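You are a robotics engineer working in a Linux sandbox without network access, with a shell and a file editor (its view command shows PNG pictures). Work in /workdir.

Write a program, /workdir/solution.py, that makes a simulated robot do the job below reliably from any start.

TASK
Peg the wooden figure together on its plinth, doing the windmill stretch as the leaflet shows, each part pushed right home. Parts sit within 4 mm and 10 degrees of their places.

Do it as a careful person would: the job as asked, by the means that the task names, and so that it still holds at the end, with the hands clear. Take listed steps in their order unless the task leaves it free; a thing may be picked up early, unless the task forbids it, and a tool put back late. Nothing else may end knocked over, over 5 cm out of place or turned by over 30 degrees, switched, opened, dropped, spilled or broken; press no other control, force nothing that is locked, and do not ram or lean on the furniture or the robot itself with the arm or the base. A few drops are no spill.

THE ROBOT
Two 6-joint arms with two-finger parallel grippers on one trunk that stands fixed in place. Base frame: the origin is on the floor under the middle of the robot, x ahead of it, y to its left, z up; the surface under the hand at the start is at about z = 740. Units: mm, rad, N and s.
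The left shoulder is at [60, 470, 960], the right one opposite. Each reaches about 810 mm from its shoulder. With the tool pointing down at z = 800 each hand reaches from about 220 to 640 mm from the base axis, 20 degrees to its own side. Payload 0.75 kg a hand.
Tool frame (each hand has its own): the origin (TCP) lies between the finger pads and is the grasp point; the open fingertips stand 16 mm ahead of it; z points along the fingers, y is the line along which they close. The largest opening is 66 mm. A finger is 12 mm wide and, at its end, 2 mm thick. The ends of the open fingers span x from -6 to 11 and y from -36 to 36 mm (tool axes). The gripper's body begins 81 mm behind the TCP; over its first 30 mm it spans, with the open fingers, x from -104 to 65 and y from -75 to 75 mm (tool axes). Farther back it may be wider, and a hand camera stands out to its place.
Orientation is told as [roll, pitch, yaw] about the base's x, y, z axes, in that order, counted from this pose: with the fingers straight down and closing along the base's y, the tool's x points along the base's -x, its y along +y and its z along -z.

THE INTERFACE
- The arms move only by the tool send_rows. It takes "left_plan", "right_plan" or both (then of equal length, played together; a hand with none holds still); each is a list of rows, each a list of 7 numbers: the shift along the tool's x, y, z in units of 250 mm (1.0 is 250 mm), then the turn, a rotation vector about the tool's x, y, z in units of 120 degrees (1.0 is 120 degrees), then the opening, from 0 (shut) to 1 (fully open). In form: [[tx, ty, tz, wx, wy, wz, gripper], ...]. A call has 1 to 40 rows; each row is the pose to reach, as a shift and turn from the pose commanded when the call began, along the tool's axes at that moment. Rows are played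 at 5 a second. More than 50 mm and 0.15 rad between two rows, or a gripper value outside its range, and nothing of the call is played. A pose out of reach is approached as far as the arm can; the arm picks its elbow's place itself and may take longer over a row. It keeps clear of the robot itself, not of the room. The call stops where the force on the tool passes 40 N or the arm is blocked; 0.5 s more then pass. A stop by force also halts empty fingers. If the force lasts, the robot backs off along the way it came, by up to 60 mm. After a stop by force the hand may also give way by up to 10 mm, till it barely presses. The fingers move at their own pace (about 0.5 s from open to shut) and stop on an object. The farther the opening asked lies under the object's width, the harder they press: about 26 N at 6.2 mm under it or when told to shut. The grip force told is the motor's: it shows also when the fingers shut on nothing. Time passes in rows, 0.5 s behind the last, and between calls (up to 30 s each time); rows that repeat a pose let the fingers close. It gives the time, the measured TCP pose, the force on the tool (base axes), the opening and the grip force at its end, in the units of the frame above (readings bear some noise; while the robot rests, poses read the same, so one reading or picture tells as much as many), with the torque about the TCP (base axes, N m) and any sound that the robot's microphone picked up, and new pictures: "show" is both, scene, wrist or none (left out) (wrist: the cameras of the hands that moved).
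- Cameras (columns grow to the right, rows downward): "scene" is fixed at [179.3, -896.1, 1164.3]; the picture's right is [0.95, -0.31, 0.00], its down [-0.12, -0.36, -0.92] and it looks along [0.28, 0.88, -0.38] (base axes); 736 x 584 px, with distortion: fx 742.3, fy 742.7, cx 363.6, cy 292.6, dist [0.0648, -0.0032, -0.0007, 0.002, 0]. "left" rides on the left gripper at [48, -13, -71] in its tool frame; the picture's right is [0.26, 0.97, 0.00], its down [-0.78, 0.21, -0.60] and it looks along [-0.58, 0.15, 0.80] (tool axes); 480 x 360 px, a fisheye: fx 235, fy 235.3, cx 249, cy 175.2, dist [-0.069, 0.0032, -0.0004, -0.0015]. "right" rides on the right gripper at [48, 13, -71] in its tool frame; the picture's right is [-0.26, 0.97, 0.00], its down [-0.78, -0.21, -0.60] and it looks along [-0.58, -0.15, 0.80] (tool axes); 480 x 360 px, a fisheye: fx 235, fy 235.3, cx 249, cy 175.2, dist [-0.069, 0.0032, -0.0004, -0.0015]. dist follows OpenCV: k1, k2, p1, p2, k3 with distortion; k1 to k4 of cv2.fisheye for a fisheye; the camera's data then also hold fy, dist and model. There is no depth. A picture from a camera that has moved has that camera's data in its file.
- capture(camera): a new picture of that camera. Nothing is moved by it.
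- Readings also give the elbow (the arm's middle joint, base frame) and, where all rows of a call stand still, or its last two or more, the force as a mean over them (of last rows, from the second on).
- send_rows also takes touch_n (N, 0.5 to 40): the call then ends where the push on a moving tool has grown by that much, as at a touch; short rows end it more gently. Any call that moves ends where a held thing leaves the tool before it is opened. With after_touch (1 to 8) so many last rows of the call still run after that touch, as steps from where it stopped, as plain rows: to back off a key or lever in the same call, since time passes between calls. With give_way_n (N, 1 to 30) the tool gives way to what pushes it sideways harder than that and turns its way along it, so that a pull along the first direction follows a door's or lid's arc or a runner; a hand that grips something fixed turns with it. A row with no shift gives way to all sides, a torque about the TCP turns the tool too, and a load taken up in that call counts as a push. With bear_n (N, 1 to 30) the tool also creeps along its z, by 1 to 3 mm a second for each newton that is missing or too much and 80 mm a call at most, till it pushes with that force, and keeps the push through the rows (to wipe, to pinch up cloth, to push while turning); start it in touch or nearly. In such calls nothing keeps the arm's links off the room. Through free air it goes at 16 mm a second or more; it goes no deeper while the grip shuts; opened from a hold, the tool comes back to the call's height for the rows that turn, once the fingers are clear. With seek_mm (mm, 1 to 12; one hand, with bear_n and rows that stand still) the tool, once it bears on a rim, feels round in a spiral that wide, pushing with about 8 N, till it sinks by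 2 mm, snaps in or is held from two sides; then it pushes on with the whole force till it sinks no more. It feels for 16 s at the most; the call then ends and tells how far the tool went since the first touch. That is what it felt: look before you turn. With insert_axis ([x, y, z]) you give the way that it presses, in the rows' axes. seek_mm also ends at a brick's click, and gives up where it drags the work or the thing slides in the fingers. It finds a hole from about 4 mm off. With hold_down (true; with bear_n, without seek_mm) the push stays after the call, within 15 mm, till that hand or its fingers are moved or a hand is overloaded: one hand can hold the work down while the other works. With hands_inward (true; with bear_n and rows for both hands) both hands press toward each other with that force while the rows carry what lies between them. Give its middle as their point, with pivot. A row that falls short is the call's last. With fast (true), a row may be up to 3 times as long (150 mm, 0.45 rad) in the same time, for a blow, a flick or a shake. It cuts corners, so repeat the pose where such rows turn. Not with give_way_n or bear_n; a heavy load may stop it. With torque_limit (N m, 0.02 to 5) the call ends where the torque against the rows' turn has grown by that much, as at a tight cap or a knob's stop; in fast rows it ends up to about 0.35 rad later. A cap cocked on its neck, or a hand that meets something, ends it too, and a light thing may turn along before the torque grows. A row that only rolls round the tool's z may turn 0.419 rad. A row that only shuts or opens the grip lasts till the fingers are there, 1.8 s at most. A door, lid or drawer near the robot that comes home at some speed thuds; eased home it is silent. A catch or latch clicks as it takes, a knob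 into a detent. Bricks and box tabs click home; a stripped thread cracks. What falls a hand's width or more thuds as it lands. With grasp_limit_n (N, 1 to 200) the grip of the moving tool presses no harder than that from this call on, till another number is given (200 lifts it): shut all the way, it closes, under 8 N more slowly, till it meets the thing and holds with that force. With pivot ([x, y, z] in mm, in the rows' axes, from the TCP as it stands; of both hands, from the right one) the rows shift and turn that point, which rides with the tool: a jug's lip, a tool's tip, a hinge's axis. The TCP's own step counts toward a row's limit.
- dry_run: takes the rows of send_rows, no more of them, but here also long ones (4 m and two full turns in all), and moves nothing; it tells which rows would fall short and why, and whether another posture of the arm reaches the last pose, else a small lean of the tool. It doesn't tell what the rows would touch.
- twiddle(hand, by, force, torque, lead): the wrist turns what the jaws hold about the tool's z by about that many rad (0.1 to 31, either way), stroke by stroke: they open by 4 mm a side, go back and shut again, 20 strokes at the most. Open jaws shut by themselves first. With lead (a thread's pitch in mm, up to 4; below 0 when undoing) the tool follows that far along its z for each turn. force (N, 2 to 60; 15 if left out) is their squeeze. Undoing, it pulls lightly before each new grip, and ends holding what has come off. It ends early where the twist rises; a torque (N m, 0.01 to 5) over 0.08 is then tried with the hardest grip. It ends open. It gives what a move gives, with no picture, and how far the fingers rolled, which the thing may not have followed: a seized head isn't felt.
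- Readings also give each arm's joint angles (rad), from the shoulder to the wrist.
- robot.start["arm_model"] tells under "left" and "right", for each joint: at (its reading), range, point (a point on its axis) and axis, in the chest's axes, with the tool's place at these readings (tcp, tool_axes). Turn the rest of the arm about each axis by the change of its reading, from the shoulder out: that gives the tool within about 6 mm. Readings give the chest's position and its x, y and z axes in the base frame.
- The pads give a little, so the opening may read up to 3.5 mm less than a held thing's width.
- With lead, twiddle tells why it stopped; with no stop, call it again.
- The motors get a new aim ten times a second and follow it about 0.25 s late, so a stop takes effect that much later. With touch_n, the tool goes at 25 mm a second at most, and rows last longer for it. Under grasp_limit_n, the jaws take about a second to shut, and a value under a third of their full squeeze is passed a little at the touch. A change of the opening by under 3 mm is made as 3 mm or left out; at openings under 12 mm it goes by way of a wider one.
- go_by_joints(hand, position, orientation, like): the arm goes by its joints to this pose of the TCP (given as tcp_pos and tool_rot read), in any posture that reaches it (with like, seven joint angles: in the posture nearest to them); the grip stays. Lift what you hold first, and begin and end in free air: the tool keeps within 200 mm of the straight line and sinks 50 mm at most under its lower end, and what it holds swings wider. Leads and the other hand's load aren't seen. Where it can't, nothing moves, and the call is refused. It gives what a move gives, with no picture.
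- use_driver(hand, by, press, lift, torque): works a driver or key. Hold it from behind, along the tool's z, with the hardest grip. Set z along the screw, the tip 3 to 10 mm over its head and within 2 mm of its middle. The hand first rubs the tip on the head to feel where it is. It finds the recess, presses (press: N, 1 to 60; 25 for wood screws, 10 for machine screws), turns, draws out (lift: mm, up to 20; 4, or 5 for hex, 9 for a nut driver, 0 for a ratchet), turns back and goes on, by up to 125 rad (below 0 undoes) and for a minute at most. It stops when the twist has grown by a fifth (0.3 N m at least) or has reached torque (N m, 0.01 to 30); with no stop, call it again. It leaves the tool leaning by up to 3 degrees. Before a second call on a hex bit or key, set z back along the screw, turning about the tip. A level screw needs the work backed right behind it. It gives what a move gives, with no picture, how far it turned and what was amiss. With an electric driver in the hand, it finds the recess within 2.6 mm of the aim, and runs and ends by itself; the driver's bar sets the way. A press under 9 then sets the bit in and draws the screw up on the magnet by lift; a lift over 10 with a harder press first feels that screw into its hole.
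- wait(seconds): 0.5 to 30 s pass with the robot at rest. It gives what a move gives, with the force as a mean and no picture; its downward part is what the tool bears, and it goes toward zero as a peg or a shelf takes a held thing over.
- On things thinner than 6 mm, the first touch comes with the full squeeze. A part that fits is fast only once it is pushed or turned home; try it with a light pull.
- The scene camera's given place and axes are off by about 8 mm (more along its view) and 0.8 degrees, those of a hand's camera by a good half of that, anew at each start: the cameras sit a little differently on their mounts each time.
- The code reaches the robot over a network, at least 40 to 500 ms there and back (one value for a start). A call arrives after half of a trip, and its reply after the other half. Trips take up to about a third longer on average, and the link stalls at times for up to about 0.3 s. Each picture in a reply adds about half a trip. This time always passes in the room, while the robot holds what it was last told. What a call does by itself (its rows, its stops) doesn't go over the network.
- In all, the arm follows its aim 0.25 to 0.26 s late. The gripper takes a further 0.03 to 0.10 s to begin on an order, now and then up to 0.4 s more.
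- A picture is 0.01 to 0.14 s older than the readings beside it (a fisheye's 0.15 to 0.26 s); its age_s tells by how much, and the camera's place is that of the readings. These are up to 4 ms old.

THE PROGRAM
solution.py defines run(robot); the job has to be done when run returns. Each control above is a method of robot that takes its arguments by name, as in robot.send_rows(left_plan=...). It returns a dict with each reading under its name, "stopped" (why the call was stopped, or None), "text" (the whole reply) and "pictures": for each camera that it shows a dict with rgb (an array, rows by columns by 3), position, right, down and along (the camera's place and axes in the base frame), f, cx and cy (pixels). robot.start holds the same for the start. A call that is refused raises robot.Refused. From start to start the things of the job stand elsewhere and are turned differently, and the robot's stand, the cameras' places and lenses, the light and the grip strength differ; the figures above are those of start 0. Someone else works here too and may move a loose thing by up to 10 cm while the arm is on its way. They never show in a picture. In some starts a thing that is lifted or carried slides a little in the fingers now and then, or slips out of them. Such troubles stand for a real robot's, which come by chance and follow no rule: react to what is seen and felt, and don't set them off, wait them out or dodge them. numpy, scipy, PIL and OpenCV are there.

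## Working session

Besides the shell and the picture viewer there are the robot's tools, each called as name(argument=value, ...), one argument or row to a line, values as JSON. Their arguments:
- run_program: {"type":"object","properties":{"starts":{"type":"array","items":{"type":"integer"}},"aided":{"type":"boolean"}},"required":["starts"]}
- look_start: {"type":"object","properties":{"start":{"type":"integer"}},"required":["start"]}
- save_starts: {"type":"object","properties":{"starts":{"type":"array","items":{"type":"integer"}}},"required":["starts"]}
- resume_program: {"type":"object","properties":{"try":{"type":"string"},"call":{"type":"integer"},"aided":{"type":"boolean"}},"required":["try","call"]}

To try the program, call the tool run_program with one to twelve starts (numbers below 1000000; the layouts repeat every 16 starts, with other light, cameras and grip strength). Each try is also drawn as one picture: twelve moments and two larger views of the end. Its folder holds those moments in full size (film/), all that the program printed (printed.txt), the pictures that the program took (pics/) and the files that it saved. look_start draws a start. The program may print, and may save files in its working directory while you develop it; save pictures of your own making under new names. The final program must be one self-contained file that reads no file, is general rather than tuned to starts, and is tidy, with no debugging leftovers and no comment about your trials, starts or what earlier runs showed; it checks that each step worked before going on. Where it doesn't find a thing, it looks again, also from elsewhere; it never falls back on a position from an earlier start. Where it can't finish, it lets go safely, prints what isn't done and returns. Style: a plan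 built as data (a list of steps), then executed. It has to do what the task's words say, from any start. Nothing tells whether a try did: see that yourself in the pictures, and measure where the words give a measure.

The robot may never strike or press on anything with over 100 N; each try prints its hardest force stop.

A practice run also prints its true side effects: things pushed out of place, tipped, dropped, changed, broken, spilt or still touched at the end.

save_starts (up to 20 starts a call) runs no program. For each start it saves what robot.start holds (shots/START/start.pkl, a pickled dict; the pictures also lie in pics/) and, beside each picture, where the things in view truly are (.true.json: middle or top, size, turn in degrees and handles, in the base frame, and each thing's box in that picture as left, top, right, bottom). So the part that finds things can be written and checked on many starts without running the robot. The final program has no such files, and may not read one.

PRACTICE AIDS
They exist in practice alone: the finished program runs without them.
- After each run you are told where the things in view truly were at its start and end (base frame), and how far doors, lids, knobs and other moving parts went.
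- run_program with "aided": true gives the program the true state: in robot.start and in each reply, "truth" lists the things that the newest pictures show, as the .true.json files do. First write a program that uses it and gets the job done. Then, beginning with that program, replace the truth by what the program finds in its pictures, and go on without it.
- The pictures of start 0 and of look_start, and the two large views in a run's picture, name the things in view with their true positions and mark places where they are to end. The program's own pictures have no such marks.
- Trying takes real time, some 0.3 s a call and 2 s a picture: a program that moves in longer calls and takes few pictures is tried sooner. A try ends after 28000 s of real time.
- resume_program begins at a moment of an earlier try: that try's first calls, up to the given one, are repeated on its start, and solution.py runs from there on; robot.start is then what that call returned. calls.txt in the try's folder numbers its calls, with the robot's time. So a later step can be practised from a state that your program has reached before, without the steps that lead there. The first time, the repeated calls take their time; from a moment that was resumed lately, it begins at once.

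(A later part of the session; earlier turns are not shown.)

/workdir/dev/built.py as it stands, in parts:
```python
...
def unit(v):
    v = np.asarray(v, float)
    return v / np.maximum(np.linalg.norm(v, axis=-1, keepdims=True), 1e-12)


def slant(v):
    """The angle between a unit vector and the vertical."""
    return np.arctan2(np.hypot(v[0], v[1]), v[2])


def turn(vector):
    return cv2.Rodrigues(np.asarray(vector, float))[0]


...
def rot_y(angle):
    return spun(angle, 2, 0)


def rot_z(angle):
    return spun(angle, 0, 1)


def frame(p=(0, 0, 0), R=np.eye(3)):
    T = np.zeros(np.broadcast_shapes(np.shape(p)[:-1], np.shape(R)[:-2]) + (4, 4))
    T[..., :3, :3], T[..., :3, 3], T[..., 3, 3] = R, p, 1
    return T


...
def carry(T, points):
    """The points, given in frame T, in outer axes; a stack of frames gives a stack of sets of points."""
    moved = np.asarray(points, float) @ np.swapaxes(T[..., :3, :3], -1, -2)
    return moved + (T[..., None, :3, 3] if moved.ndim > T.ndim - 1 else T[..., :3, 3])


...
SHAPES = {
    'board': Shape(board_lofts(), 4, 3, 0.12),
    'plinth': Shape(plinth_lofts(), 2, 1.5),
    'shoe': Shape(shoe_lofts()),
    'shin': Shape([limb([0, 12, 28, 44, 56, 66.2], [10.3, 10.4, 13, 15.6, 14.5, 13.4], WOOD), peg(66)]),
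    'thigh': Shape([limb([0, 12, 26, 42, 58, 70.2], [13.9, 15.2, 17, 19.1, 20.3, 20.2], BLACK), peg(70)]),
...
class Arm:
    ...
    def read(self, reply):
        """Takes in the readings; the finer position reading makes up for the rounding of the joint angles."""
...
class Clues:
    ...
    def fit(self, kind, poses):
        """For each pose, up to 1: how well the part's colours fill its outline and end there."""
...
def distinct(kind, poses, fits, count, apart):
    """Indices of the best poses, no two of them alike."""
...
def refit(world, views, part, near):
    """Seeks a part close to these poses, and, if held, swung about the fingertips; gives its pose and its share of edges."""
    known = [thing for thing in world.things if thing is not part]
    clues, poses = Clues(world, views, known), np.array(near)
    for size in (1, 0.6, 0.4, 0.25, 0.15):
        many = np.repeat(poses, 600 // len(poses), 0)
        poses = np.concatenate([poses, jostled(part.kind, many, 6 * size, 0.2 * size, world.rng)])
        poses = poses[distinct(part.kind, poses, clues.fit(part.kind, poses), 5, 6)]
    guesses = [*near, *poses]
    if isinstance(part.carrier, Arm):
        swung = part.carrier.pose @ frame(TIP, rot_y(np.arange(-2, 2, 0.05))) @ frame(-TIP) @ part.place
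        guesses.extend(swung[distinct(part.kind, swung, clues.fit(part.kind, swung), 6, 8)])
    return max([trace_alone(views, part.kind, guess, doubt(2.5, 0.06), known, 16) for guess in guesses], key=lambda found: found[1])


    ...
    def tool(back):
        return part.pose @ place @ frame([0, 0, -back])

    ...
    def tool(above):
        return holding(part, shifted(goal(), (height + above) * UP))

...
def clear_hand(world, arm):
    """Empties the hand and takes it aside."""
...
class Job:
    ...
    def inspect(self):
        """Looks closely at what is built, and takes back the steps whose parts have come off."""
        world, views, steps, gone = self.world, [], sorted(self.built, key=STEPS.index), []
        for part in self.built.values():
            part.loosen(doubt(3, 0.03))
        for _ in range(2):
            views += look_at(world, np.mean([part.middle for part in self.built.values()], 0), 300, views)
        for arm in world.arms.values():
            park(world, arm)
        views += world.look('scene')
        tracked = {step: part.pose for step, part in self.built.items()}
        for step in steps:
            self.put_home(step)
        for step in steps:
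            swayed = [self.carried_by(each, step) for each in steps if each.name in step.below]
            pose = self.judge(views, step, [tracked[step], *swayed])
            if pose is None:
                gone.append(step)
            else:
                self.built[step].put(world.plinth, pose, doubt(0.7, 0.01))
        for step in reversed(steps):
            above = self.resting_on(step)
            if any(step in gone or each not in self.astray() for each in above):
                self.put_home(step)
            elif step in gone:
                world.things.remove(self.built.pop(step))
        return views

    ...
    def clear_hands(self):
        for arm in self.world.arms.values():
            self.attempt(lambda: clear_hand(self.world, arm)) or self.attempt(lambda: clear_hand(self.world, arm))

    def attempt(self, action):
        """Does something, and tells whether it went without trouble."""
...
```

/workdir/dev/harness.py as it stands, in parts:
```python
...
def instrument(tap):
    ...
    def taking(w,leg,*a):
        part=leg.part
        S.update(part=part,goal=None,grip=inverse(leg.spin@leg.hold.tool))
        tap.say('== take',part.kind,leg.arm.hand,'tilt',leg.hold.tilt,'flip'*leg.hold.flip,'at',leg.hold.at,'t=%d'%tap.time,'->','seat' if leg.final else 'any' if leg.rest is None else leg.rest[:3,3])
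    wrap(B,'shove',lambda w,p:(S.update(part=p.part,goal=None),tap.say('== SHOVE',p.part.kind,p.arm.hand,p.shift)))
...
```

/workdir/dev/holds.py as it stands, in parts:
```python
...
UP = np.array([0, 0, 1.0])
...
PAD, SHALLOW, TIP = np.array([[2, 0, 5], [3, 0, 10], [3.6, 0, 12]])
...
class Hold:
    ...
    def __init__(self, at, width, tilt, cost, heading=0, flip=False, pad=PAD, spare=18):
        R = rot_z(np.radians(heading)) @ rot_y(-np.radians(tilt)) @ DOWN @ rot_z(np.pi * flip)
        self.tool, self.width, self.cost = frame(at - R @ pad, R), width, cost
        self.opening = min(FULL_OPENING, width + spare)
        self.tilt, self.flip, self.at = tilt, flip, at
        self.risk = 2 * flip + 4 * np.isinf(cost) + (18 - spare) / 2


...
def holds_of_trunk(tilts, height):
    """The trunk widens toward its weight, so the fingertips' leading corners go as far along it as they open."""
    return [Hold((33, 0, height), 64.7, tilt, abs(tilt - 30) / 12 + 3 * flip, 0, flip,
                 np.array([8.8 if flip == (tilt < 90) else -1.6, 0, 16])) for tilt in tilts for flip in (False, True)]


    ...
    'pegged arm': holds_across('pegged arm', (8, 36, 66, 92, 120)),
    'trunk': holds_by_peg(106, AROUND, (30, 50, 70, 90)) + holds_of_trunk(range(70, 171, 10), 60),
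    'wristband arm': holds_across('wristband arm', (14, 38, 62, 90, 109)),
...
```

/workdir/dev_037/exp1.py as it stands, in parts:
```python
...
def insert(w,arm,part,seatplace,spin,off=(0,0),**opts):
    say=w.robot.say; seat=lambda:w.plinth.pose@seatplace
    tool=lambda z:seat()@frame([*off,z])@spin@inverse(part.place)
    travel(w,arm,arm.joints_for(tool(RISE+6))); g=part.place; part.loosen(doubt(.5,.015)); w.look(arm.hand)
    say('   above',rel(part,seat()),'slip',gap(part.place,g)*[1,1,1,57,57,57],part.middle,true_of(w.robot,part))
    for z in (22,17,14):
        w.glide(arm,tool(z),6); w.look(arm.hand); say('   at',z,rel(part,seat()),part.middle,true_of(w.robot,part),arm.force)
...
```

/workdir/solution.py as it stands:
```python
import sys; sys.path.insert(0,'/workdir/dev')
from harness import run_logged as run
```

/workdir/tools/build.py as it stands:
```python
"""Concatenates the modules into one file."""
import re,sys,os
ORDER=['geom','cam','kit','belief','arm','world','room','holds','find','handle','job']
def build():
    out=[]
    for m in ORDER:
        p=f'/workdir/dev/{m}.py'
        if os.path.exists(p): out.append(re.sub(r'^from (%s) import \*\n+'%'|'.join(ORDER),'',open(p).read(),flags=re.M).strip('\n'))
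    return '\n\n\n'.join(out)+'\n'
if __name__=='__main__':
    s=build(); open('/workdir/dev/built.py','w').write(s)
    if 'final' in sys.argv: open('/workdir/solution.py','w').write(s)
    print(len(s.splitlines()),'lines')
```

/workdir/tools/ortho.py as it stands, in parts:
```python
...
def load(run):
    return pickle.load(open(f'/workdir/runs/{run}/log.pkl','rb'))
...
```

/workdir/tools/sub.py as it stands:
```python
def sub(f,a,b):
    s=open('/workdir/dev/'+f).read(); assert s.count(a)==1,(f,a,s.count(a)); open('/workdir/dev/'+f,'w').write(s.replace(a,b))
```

```bash
cd /workdir; grep -v "inch\|   look\|LOWER\|plinth" runs/042_start79/notes.txt | cut -c1-180
```

```text
[482] EXPERIMENT side
[483] == take trunk left tilt 55  at (33, 0, 50) t=0 -> any
[492]    holds 64.6 grip [28.8, 29.1]
[503]    find trunk 0.72 1 views [400.7  71.8 795.2] tilt 16 true [413  77 783] yaw-19 tilt85 foot723
[503]    find trunk 0.72 1 views [402.9  71.9 800.9] tilt 172 true [413  77 783] yaw-19 tilt85 foot723
[505]    find trunk 0.65 2 views [412.2  35.4 798.1] tilt 41 true [413  77 783] yaw-19 tilt85 foot723
[507]    find trunk 1.42 3 views [409.   73.2 782.8] tilt 85 true [413  77 783] yaw-19 tilt85 foot723
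[507] EXP state 0 tilt 85.25060831949756 [409.   73.2 782.8]
[507]    plan trunk inf 0 legs 1s
[507] == take trunk left tilt 90  at (0, 0, 114.2) t=801 -> any
[517]    holds 7.4 grip [28.9, 28.6]
[522]    REFIT 0.23
[522] PUT AWAY
[522]  - bring
[526]    REFIT 0.30
[529]    REFIT 0.33
[532]    REFIT 0.63
[532] TROUBLE the left arm cannot reach that far
[537] PUT AWAY
[537]  - bring
[550]  - let go
[555] EXP state 1 tilt 29.22024150459598 [390.3  69.7 788. ]
[555] EXPERIMENT side2
[556] == take trunk left tilt 35  at (33, 0, 50) t=912 -> any
[566]    REFIT 0.74
[568]    REFIT 0.70
[571]    holds 64.3 grip [28.7, 28.5]
[582]    find trunk 1.21 1 views [495.8  97.8 786.6] tilt 92 true [503  97 783] yaw255 tilt92 foot723
[582] EXP state 0 tilt 92.4523143863363 [495.8  97.8 786.6]
[582]    plan trunk inf 0 legs 1s
[582] == take trunk left tilt 50  at (0, 0, 114.2) t=958 -> any
[591]    holds 7.4 grip [29.1, 29.5]
[596]    REFIT 0.66
[598]    REFIT 0.68
[600]    REFIT 0.14
[600] PUT AWAY
[600]  - bring
[604]    REFIT 0.21
[605]    STOP stopped in row 6 (left hand): the held thing left the tool; the commanded pose is now the measured one
[605] TROUBLE the left arm stopped: stopped in row 6 (left hand): the held thing left the tool; the commanded pose is now the measured one
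[609]    find trunk 1.22 1 views [456.9  74.  784.5] tilt 29 true [458  83 789] yaw2 tilt29 foot696
[609] EXP state 1 tilt 29.217457687426435 [456.9  74.  784.5]
[609] EXPERIMENT back
[610] == take trunk left tilt 35  at (33, 0, 50) t=1015 -> any
[621]    holds 64.6 grip [28.1, 29.4]
[632]    find trunk 1.16 1 views [445.9 107.2 794.1] tilt 163 true [450 112 795] yaw108 tilt163 foot714
[632] EXP state 0 tilt 162.89498702101946 [445.9 107.2 794.1]
[632]    plan trunk inf 0 legs 1s
[632] == take trunk left tilt 110  at (33, 0, 60) t=1059 -> any
[641]    holds 64.8 grip [29.2, 29.2]
[646]    REFIT 0.29
[646] PUT AWAY
[646]  - bring
[647]    STOP stopped in row 3 (left hand): the held thing left the tool; the commanded pose is now the measured one
[647] TROUBLE the left arm stopped: stopped in row 3 (left hand): the held thing left the tool; the commanded pose is now the measured one
[648] PUT AWAY
[648]  - bring
[652]    REFIT 0.26
[655]    REFIT 0.22
[658]    REFIT 0.27
[662]  - let go
[665]    REFIT 0.41
[670] EXP state 1 tilt 30.968976310765992 [506.7  86.3 783.8]
[670] EXPERIMENT side3
[671] == take trunk left tilt 55  at (33, 0, 50) t=1157 -> any
[673]    REFIT 0.79
[680]    holds 64.8 grip [29.3, 28.9]
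[691]    find trunk 1.15 1 views [467.7  66.4 781.2] tilt 89 true [470  71 783] yaw73 tilt90 foot726
[691]    find trunk 1.16 1 views [465.2  70.5 783.6] tilt 89 true [470  71 783] yaw73 tilt90 foot726
[691] EXP state 0 tilt 88.60731794010671 [465.2  70.5 783.6]
[691]    plan trunk inf 0 legs 1s
[691] == take trunk left tilt 70  at (0, 0, 114.2) t=1199 -> any
[700]    holds 7.4 grip [29.1, 29.3]
[705]    REFIT 0.55
[707]    REFIT 0.62
[709]    REFIT 0.34
[711]    REFIT 0.38
[713]    REFIT 0.22
[713] PUT AWAY
[713]  - bring
[716]    REFIT 0.75
[726]  - let go
[730] EXP state 1 tilt 29.557239229992167 [411.1 111.9 788. ]
[730] PEAK MB 240 CPU 116
```

```bash
cd /workdir; for r in "517 550" "591 605" "641 670" "700 726"; do set -- $r; awk -v a=$1 -v b=$2 '{n=substr($1,2)+0} n>=a&&n<=b' runs/042_start79/notes.txt | grep "look\|TROUBLE\|LOWER" | cut -c1-200; echo; done
```

```text
[517]    look 57/97 trunk mid[409.7  73.3 783.4] grip[ 1.1  0.4 -0.6 -0.5 -0.1  0.1] true [414  77 783] yaw-14 tilt86 foot724 
[522]    look 22/88 trunk mid[408.2  73.9 811. ] grip[ 1.9 -0.4 -0.9  0.3 -0.5  1.4] true [412  75 797] yaw237 tilt82 foot737 
[526]    look 6/87 1/80 trunk mid[351.7  52.1 821.6] rel[-19.1  -0.7  30.8   2.4   1.5   1. ] grip[ 2.   0.5 -1.2 -1.  -0.7 -1.2] true [357  35 828] yaw-37 tilt23 foot737 
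[529]    look 6/87 2/72 trunk mid[353.   49.9 803. ] rel[-5.6  2.6 14.   0.2  0.4 -0.9] grip[ 1.8  0.3 -1.2 -1.2 -0.7 -1.5] true [358  33 810] yaw-40 tilt22 foot721 
[532]    look 9/87 1/77 trunk mid[348.9  52.1 796.2] rel[-5.  -1.3  6.7  0.2  0.7 -1. ] grip[ 1.7  0.2 -1.3 -0.9 -0.8 -1.7] true [354  36 803] yaw-40 tilt22 foot714 
[532]    look 95/148 29/34 trunk mid[348.5  31.2 802.5] rel[ 37.4 -48.4  26.  -20.   20.9  33.7] grip[-18.2  -0.6  61.9 -33.4 -29.6  -9.7] true [354  36 803] yaw-40 tilt22 foot714 
[532] TROUBLE the left arm cannot reach that far
[540]    look 99/140 77/92 trunk mid[394.6  71.8 831.6] rel[-17.3   4.9  38.9  -0.9  -1.7  -0.1] grip[-16.8  -0.5  59.5 -33.2 -28.2  -9.1] true [400  76 833] yaw-40 tilt27 foot741 
[543]    look 96/142 47/67 trunk mid[391.1  69.8 803.7] rel[-6.5 -0.2 14.7  0.5 -0.  -0.8] grip[-16.8  -0.5  59.4 -33.1 -28.2  -9. ] true [396  74 805] yaw-40 tilt29 foot712 
[546]    look 104/142 53/71 trunk mid[387.7  72.3 794.6] rel[-5.8 -0.5  4.7  0.5  0.1 -0.7] grip[-16.8  -0.5  59.4 -33.1 -28.2  -9. ] true [393  76 796] yaw-40 tilt29 foot703 
[550]    LOWER (2, -1, -3) -> 0.1 [ 0.4 -2.3] F [ 8.1 -5.2  8.7] trunk mid[390.5  69.4 788.4] rel[ 1.9 -2.2  0.3 -0.7  0.5  0.4] grip[-16.8  -0.5  59.4 -33.1 -28.2  -9. ]

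[591]    look 90/122 trunk mid[499.2  93.3 783.2] grip[ 1.4 -0.9 -0.4  0.7  0.6 -0.1] true [503  97 783] yaw254 tilt92 foot723 
[596]    look 25/126 trunk mid[497.5  94.3 810.5] grip[ 1.  -0.9 -0.4  0.1  0.6 -0.3] true [509 104 790] yaw15 tilt80 foot736 
[596]    look 115/158 trunk mid[505.2  99.4 790.6] grip[-18.2   2.7  18.6 -10.1 -13.1  -8.8] true [509 104 790] yaw15 tilt80 foot736 
[598]    look 20/154 trunk mid[506.2  99.8 810.5] grip[-18.5   2.9  18.7  -9.7 -12.9  -8.2] true [517 117 795] yaw37 tilt68 foot721 
[598]    look 88/114 trunk mid[512.8 113.9 795.2] grip[-46.6   3.9  33.5 -14.9 -29.7 -17.7] true [517 117 795] yaw37 tilt68 foot721 
[600]    look 10/111 trunk mid[513.1 113.8 813.2] grip[-46.8   3.9  33.5 -15.1 -28.7 -17.5] true [515 147 793] yaw72 tilt53 foot698 
[604]    look 8/108 15/136 trunk mid[413.7  52.3 828.4] rel[-21.7   3.5  35.3   1.1  -0.8   0.5] grip[-47.1   3.6  32.9 -15.4 -28.5 -17.4] true [462  84 847] yaw7 tilt20 foot769 
[605] TROUBLE the left arm stopped: stopped in row 6 (left hand): the held thing left the tool; the commanded pose is now the measured one

[641]    look 94/125 trunk mid[444.9 107.6 795.7] grip[-0.  -1.2 -0.9 -0.8  0.4 -1.4] true [450 111 795] yaw108 tilt163 foot714 
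[646]    look 10/112 trunk mid[442.  103.5 829. ] grip[ 0.8 -0.7 -0.5 -0.8  2.3 -2.4] true [448 110 795] yaw109 tilt163 foot714 
[647] TROUBLE the left arm stopped: stopped in row 3 (left hand): the held thing left the tool; the commanded pose is now the measured one
[652]    look 8/114 0/0 trunk mid[507.3  92.2 816.1] rel[-15.5  -2.7  24.7   1.2   0.2  -0.5] grip[ 0.2 -0.3 -0.7 -0.6  2.4 -2. ] true [511  75 857] yaw-82 tilt40 foot757 
[655]    look 11/115 0/0 trunk mid[511.6  92.2 805. ] rel[-5.6  2.9 12.9 -2.6 -0.1 -2. ] grip[-0.1 -0.4 -1.  -0.4  2.5 -2.5] true [515  78 847] yaw-83 tilt36 foot748 
[658]    look 3/116 0/0 trunk mid[508.4  93.  792.7] rel[-2.9 -1.4  2.7 -0.6  0.3 -0.9] grip[-0.1 -0.5 -0.8 -0.5  2.7 -2.4] true [512  77 835] yaw-83 tilt38 foot735 
[662]    LOWER (2, -1, -3) -> -2.9 [-0.5 -0.5] F [ 2.3 -1.6 -0.2] trunk mid[509.9  90.6 785.3] rel[ 1.1 -1.1 -1.3  1.1  0.2  0.5] grip[-0.1 -0.5 -0.8 -0.5  2.7 -2.4]
[665]    look 51/137 trunk mid[506.5  87.1 783.4] rel[ 3.3 -1.1 -1.   2.2  0.  -3.5] true [513  80 789] yaw-85 tilt29 foot696 
[668]    look 52/122 1/12 trunk mid[506.6  86.8 783.5] rel[ 3.5 -0.9 -0.8  2.1 -0.2 -3.4] true [513  80 789] yaw-85 tilt29 foot696 
[670]    look    BAD trunk:32/131

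[700]    look 61/95 trunk mid[465.2  69.3 782.6] grip[ 0.6  0.6 -0.2 -0.4  0.3  0.6] true [470  71 783] yaw72 tilt90 foot726 
[705]    look 25/104 trunk mid[461.7  69.7 803.2] grip[ 0.2  1.3 -0.7  0.2  0.4  2.8] true [473  66 788] yaw-24 tilt80 foot737 
[705]    look 70/123 trunk mid[468.3  64.9 787.1] grip[ -8.3   0.1  26.1   6.6 -13.2   6.4] true [473  66 788] yaw-24 tilt80 foot737 
[707]    look 11/124 trunk mid[468.6  65.  807. ] grip[ -8.5  -0.   26.    6.4 -12.9   5.7] true [473  57 795] yaw-56 tilt72 foot725 
[707]    look 80/109 trunk mid[468.3  53.4 795.3] grip[-23.5  -3.5  38.   18.5 -23.7   9.2] true [473  57 795] yaw-56 tilt72 foot725 
[709]    look 19/116 trunk mid[469.5  52.2 817. ] grip[-23.4  -3.   38.1  18.1 -23.6   9.4] true [470  36 800] yaw-79 tilt59 foot712 
[709]    look 59/113 trunk mid[464.6  32.6 801.5] grip[-49.   -0.1  57.9  27.6 -38.4  24.6] true [470  36 800] yaw-79 tilt59 foot712 
[711]    look 27/116 trunk mid[465.8  33.9 818.1] grip[-48.9   0.8  58.5  28.  -38.4  23.7] true [459  27 805] yaw260 tilt53 foot705 
[711]    look 48/114 trunk mid[458.2  14.1 802.2] grip[-69.9  12.3  59.2  36.2 -31.4  42.8] true [459  27 805] yaw260 tilt53 foot705 
[713]    look 21/107 trunk mid[453.7  16.7 825.1] grip[-68.9  11.8  58.8  35.2 -33.7  45.4] true [445  23 816] yaw236 tilt49 foot708 
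[716]    look 28/91 10/132 trunk mid[404.3 109.8 835.3] rel[-19.6  -3.9  35.9  -5.7   1.5  -4.3] grip[-67.3  11.2  57.   37.1 -37.6  50. ] true [397 110 829] yaw-53 tilt29 foot733 
[716]    look 91/107 96/121 trunk mid[392.4 105.9 828. ] rel[-23.5 -15.   27.1  -2.2  11.5 -18.6] grip[-59.7   1.6  65.   55.3 -38.1  52.1] true [397 110 829] yaw-53 tilt29 foot733 
[719]    look 83/108 100/139 trunk mid[412.7 110.4 808.3] rel[-7.7  0.6 18.9  0.3  0.7 -1. ] grip[-59.4   1.5  64.8  55.3 -38.   52. ] true [417 114 809] yaw-40 tilt29 foot716 
[722]    look 82/111 105/141 trunk mid[408.5 113.4 793. ] rel[-5.1  0.   3.3  0.6  0.4 -0.3] grip[-59.1   1.5  64.8  55.4 -37.8  51.9] true [413 117 794] yaw-40 tilt29 foot701 
[726]    LOWER (2, -1, -3) -> 0.0 [ 2.5 -1. ] F [ 6.  -3.9  8.6] trunk mid[412.5 110.9 788.4] rel[ 2.7  0.8  0.5 -0.9  0.1 -0. ] grip[-59.1   1.5  64.8  55.4 -37.8  51.9]
```

```bash
cd /workdir; python3 - <<'E'
import sys; sys.path[:0]=['/workdir/dev']
from harness import *
from scipy.spatial import ConvexHull
P=SHAPES['trunk'].points; P=P[(P[:,0]>-23)&(P[:,2]<106.5)]; H=ConvexHull(P); E=H.equations; E=E[E[:,1]>.05]
print('   ',*['%5d'%z for z in range(30,96,5)])
for x in (25,30,33,36,40): print(x,*['%5.1f'%(2*np.min(-(E[:,0]*x+E[:,2]*z+E[:,3])/E[:,1])) for z in range(30,96,5)])
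L=pickle.load(open('runs/042_start79/log.pkl','rb'))
print([(n,L[n][2].get('left_gripper_width')) for n in range(640,663)])
E
```

```text
       30    35    40    45    50    55    60    65    70    75    80    85    90    95
25  53.8  56.6  59.4  62.1  63.5  64.0  64.1  64.1  63.9  63.5  62.3  59.2  55.5  51.8
30  55.1  57.8  60.6  63.4  65.1  65.8  65.9  65.9  65.8  65.5  64.3  61.4  57.7  54.0
33  55.8  58.6  61.4  64.2  66.1  66.9  67.0  67.0  66.9  66.6  65.6  62.7  59.0  55.3
36  56.5  59.3  62.1  64.9  67.0  67.9  68.1  68.2  68.0  67.7  66.8  64.0  60.3  56.6
40  57.5  60.3  63.1  65.9  68.3  69.3  69.6  69.6  69.5  69.3  68.4  65.7  62.0  58.2
[(640, 64.8), (641, None), (642, 64.8), (643, 64.8), (644, 64.8), (645, 56.4), (646, None), (647, 30.5), (648, 30.5), (649, 28.6), (650, 28.6), (651, None), (652, None), (653, 28.6), (654, None), (655, None), (656, 28.6), (657, None), (658, None), (659, 28.6), (660, 28.6), (661, 28.6), (662, 28.6)]
```

```bash
cd /workdir; rm dev/hook.py dev/resume.txt; python3 - <<'E'
import sys; sys.path.insert(0,'tools')
from sub import sub
sub('holds.py',"holds_of_trunk(range(70, 171, 10), 60)","holds_of_trunk(range(70, 171, 10), 76)")
sub('holds.py',"        self.tilt, self.flip, self.at = tilt, flip, at\n","")
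sub('harness.py',"'tilt',leg.hold.tilt,'flip'*leg.hold.flip,'at',leg.hold.at,","'tilt',int(round(np.degrees(slant(-leg.hold.tool[:3,2])))),'flip'*int(leg.hold.risk in (2,6)),'at',tuple(int(x) for x in np.rint(carry(leg.hold.tool,[2,0,9]))),")
sub('find.py','''    """Seeks a part close to these poses, and, if held, swung about the fingertips; gives its pose and its share of edges."""''','''    """Seeks a part close to these poses, and, if held, swung or hanging; gives its pose and its share of edges."""''')
sub('find.py','''        swung = part.carrier.pose @ frame(TIP, rot_y(np.arange(-2, 2, 0.05))) @ frame(-TIP) @ part.place
        guesses.extend(swung[distinct(part.kind, swung, clues.fit(part.kind, swung), 6, 8)])
''','''        pivot, angles = carry(part.carrier.pose, TIP), np.arange(-2, 2, 0.05)
        rise = unit(pivot - part.middle)
        swung = part.carrier.pose @ frame(TIP, rot_y(angles)) @ frame(-TIP) @ part.place
        hanging = frame(pivot, rot_z(angles) @ turn(unit(np.cross(rise, UP)) * slant(rise))) @ frame(-pivot) @ part.pose
        for poses, count in ((swung, 6), (hanging, 3)):
            guesses.extend(poses[distinct(part.kind, poses, clues.fit(part.kind, poses), count, 8)])
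''')
sub('job.py','''            self.attempt(lambda: clear_hand(self.world, arm)) or self.attempt(lambda: clear_hand(self.world, arm))
''','''            for _ in range(2):
                if self.attempt(lambda: clear_hand(self.world, arm)):
                    break
''')
E
python3 tools/build.py; python3 - <<'E'
import re,ast
s=open('/workdir/dev/built.py').read(); t=ast.parse(s)
names=[n.name for n in ast.walk(t) if isinstance(n,(ast.FunctionDef,ast.ClassDef))]+[x.id for n in t.body if isinstance(n,ast.Assign) for tt in n.targets for x in ast.walk(tt) if isinstance(x,ast.Name)]
print([n for n in names if len(re.findall(r'\b'+n+r'\b',s))<2])
attrs=set(re.findall(r'self\.(\w+)',s)); print([a for a in attrs if len(re.findall(r'\.'+a+r'\b',s))<2])
print(sum(len(l)>120 for l in s.splitlines()),sum(len(l)>130 for l in s.splitlines()),max(map(len,s.splitlines())))
E
python3 -m pyflakes dev/built.py 2>&1 | head
```

```text
2504 lines
['run']
['move_on', 'coarse_guess', 'mend', 'judge', 'advance', '_classify', 'force', 'next_move', 'FLAWS', 'inspect', '_build_grid', 'clearing_leg', 'carried_by', 'early_leg', 'check']
52 8 137
python3.13: No module named pyflakes
```

```bash
cd /workdir; cp solution.py dev/stub.txt; python3 tools/build.py final; cp -r dev dev_043
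```

```text
2504 lines
```

run_program(
  starts=[115,120],
)

```text
start 115: the program ran to its end; ended at 1216 s after 915 calls; force stops 0; side effects: none; picture: runs/043_start115/film.png
truly, at the start (base frame, mm): toy shoe middle [428.0, 56.0, 766.0], turned -14.0 degrees; toy shoe middle [351.0, -138.0, 762.0], turned -1.0 degrees; figure shin middle [391.0, 148.0, 787.0], turned -72.0 degrees; figure shin middle [604.0, -304.0, 787.0], turned -64.0 degrees; figure thigh middle [481.0, 140.0, 789.0], turned -171.0 degrees; figure thigh middle [686.0, -273.0, 789.0], turned 35.0 degrees; hip block middle [668.0, -153.0, 771.0], turned 90.0 degrees; pegged arm middle [650.0, 140.0, 821.0], turned -90.0 degrees; figure trunk middle [598.0, 50.0, 807.0], turned -90.0 degrees; wristband arm middle [660.0, -380.0, 813.0], turned -90.0 degrees; figure head middle [458.0, -281.0, 780.0], turned -66.0 degrees; weighted plinth middle [510.0, -125.0, 763.0], turned -90.0 degrees; figure kit board middle [535.0, -125.0, 778.0], turned -90.0 degrees
truly, at the end (base frame, mm): toy shoe middle [554.0, -92.0, 784.0], turned -90.0 degrees; toy shoe middle [554.0, -158.0, 784.0], turned -89.0 degrees; figure shin middle [568.0, -157.0, 829.0], turned -61.0 degrees; figure shin middle [568.0, -92.0, 829.0], turned 45.0 degrees; figure thigh middle [568.0, -158.0, 897.0], turned 149.0 degrees; figure thigh middle [568.0, -92.0, 897.0], turned 97.0 degrees; hip block middle [568.0, -124.0, 949.0], turned 90.0 degrees; pegged arm middle [467.0, -125.0, 839.0], turned -172.0 degrees; figure trunk middle [506.0, -125.0, 959.0], turned -89.0 degrees; wristband arm middle [468.0, -125.0, 1071.0], turned -42.0 degrees; figure head middle [410.0, -126.0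, 962.0], turned -81.0 degrees; kneading disc middle [420.0, -525.0, 751.0], turned -90.0 degrees; massage knob middle [391.0, -620.0, 753.0], turned 90.0 degrees; massage knob middle [391.0, -680.0, 753.0], turned 90.0 degrees; kneading disc middle [538.0, -525.0, 751.0], turned -90.0 degrees; massage knob middle [391.0, -740.0, 753.0], turned 90.0 degrees
trouble: the shoe does not go on
trouble: the shoe lies otherwise than it seemed
the figure is built

start 120: the program ran to its end; ended at 792 s after 553 calls; force stops 0; side effects: none; picture: runs/043_start120/film.png
truly, at the start (base frame, mm): toy shoe middle [442.0, -335.0, 766.0], turned 42.0 degrees; toy shoe middle [328.0, -414.0, 766.0], turned 110.0 degrees; figure shin middle [353.0, 108.0, 787.0], turned -47.0 degrees; figure shin middle [361.0, -343.0, 787.0], turned -69.0 degrees; figure thigh middle [462.0, 113.0, 789.0], turned -156.0 degrees; figure thigh middle [425.0, -412.0, 789.0], turned 147.0 degrees; hip block middle [615.0, -322.0, 771.0], turned -84.0 degrees; pegged arm middle [600.0, 90.0, 821.0], turned -90.0 degrees; figure trunk middle [548.0, 0.0, 807.0], turned -90.0 degrees; wristband arm middle [610.0, -430.0, 813.0], turned -90.0 degrees; figure head middle [524.0, -298.0, 780.0], turned -74.0 degrees; weighted plinth middle [460.0, -175.0, 763.0], turned -90.0 degrees; figure kit board middle [485.0, -175.0, 778.0], turned -90.0 degrees; kneading disc middle [370.0, -575.0, 751.0], turned -90.0 degrees
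truly, at the end (base frame, mm): toy shoe middle [501.0, -208.0, 784.0], turned -90.0 degrees; toy shoe middle [501.0, -142.0, 784.0], turned -90.0 degrees; figure shin middle [515.0, -207.0, 829.0], turned -26.0 degrees; figure shin middle [516.0, -141.0, 829.0], turned 121.0 degrees; figure thigh middle [516.0, -207.0, 897.0], turned -88.0 degrees; figure thigh middle [516.0, -141.0, 897.0], turned 10.0 degrees; hip block middle [516.0, -174.0, 949.0], turned 90.0 degrees; pegged arm middle [415.0, -175.0, 839.0], turned -168.0 degrees; figure trunk middle [454.0, -174.0, 959.0], turned -89.0 degrees; wristband arm middle [416.0, -175.0, 1071.0], turned 13.0 degrees; figure head middle [358.0, -176.0, 962.0], turned -42.0 degrees; kneading disc middle [370.0, -575.0, 751.0], turned -90.0 degrees; massage knob middle [341.0, -670.0, 753.0], turned 90.0 degrees; kneading disc middle [488.0, -575.0, 751.0], turned -90.0 degrees; massage knob middle [341.0, -730.0, 753.0], turned 90.0 degrees; idler gear middle [595.0, -560.0, 750.0], turned -90.0 degrees
the figure is built
```

View /workdir/runs/043_start120/film.png

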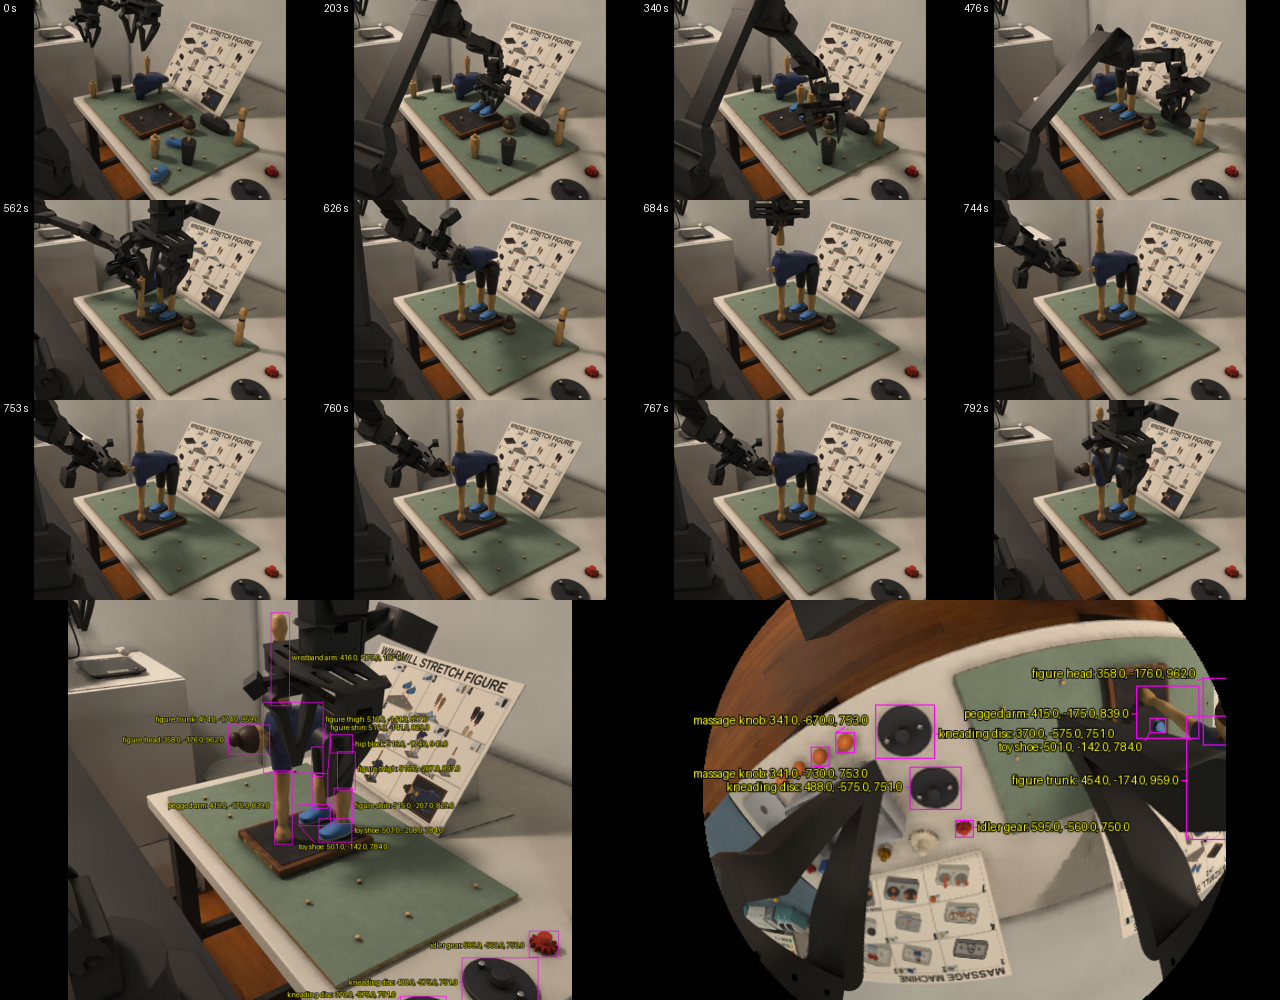

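```bash
cd /workdir; cp solution.py old/final_043.py; cp dev/stub.txt solution.py
```

```text
(no output)
```

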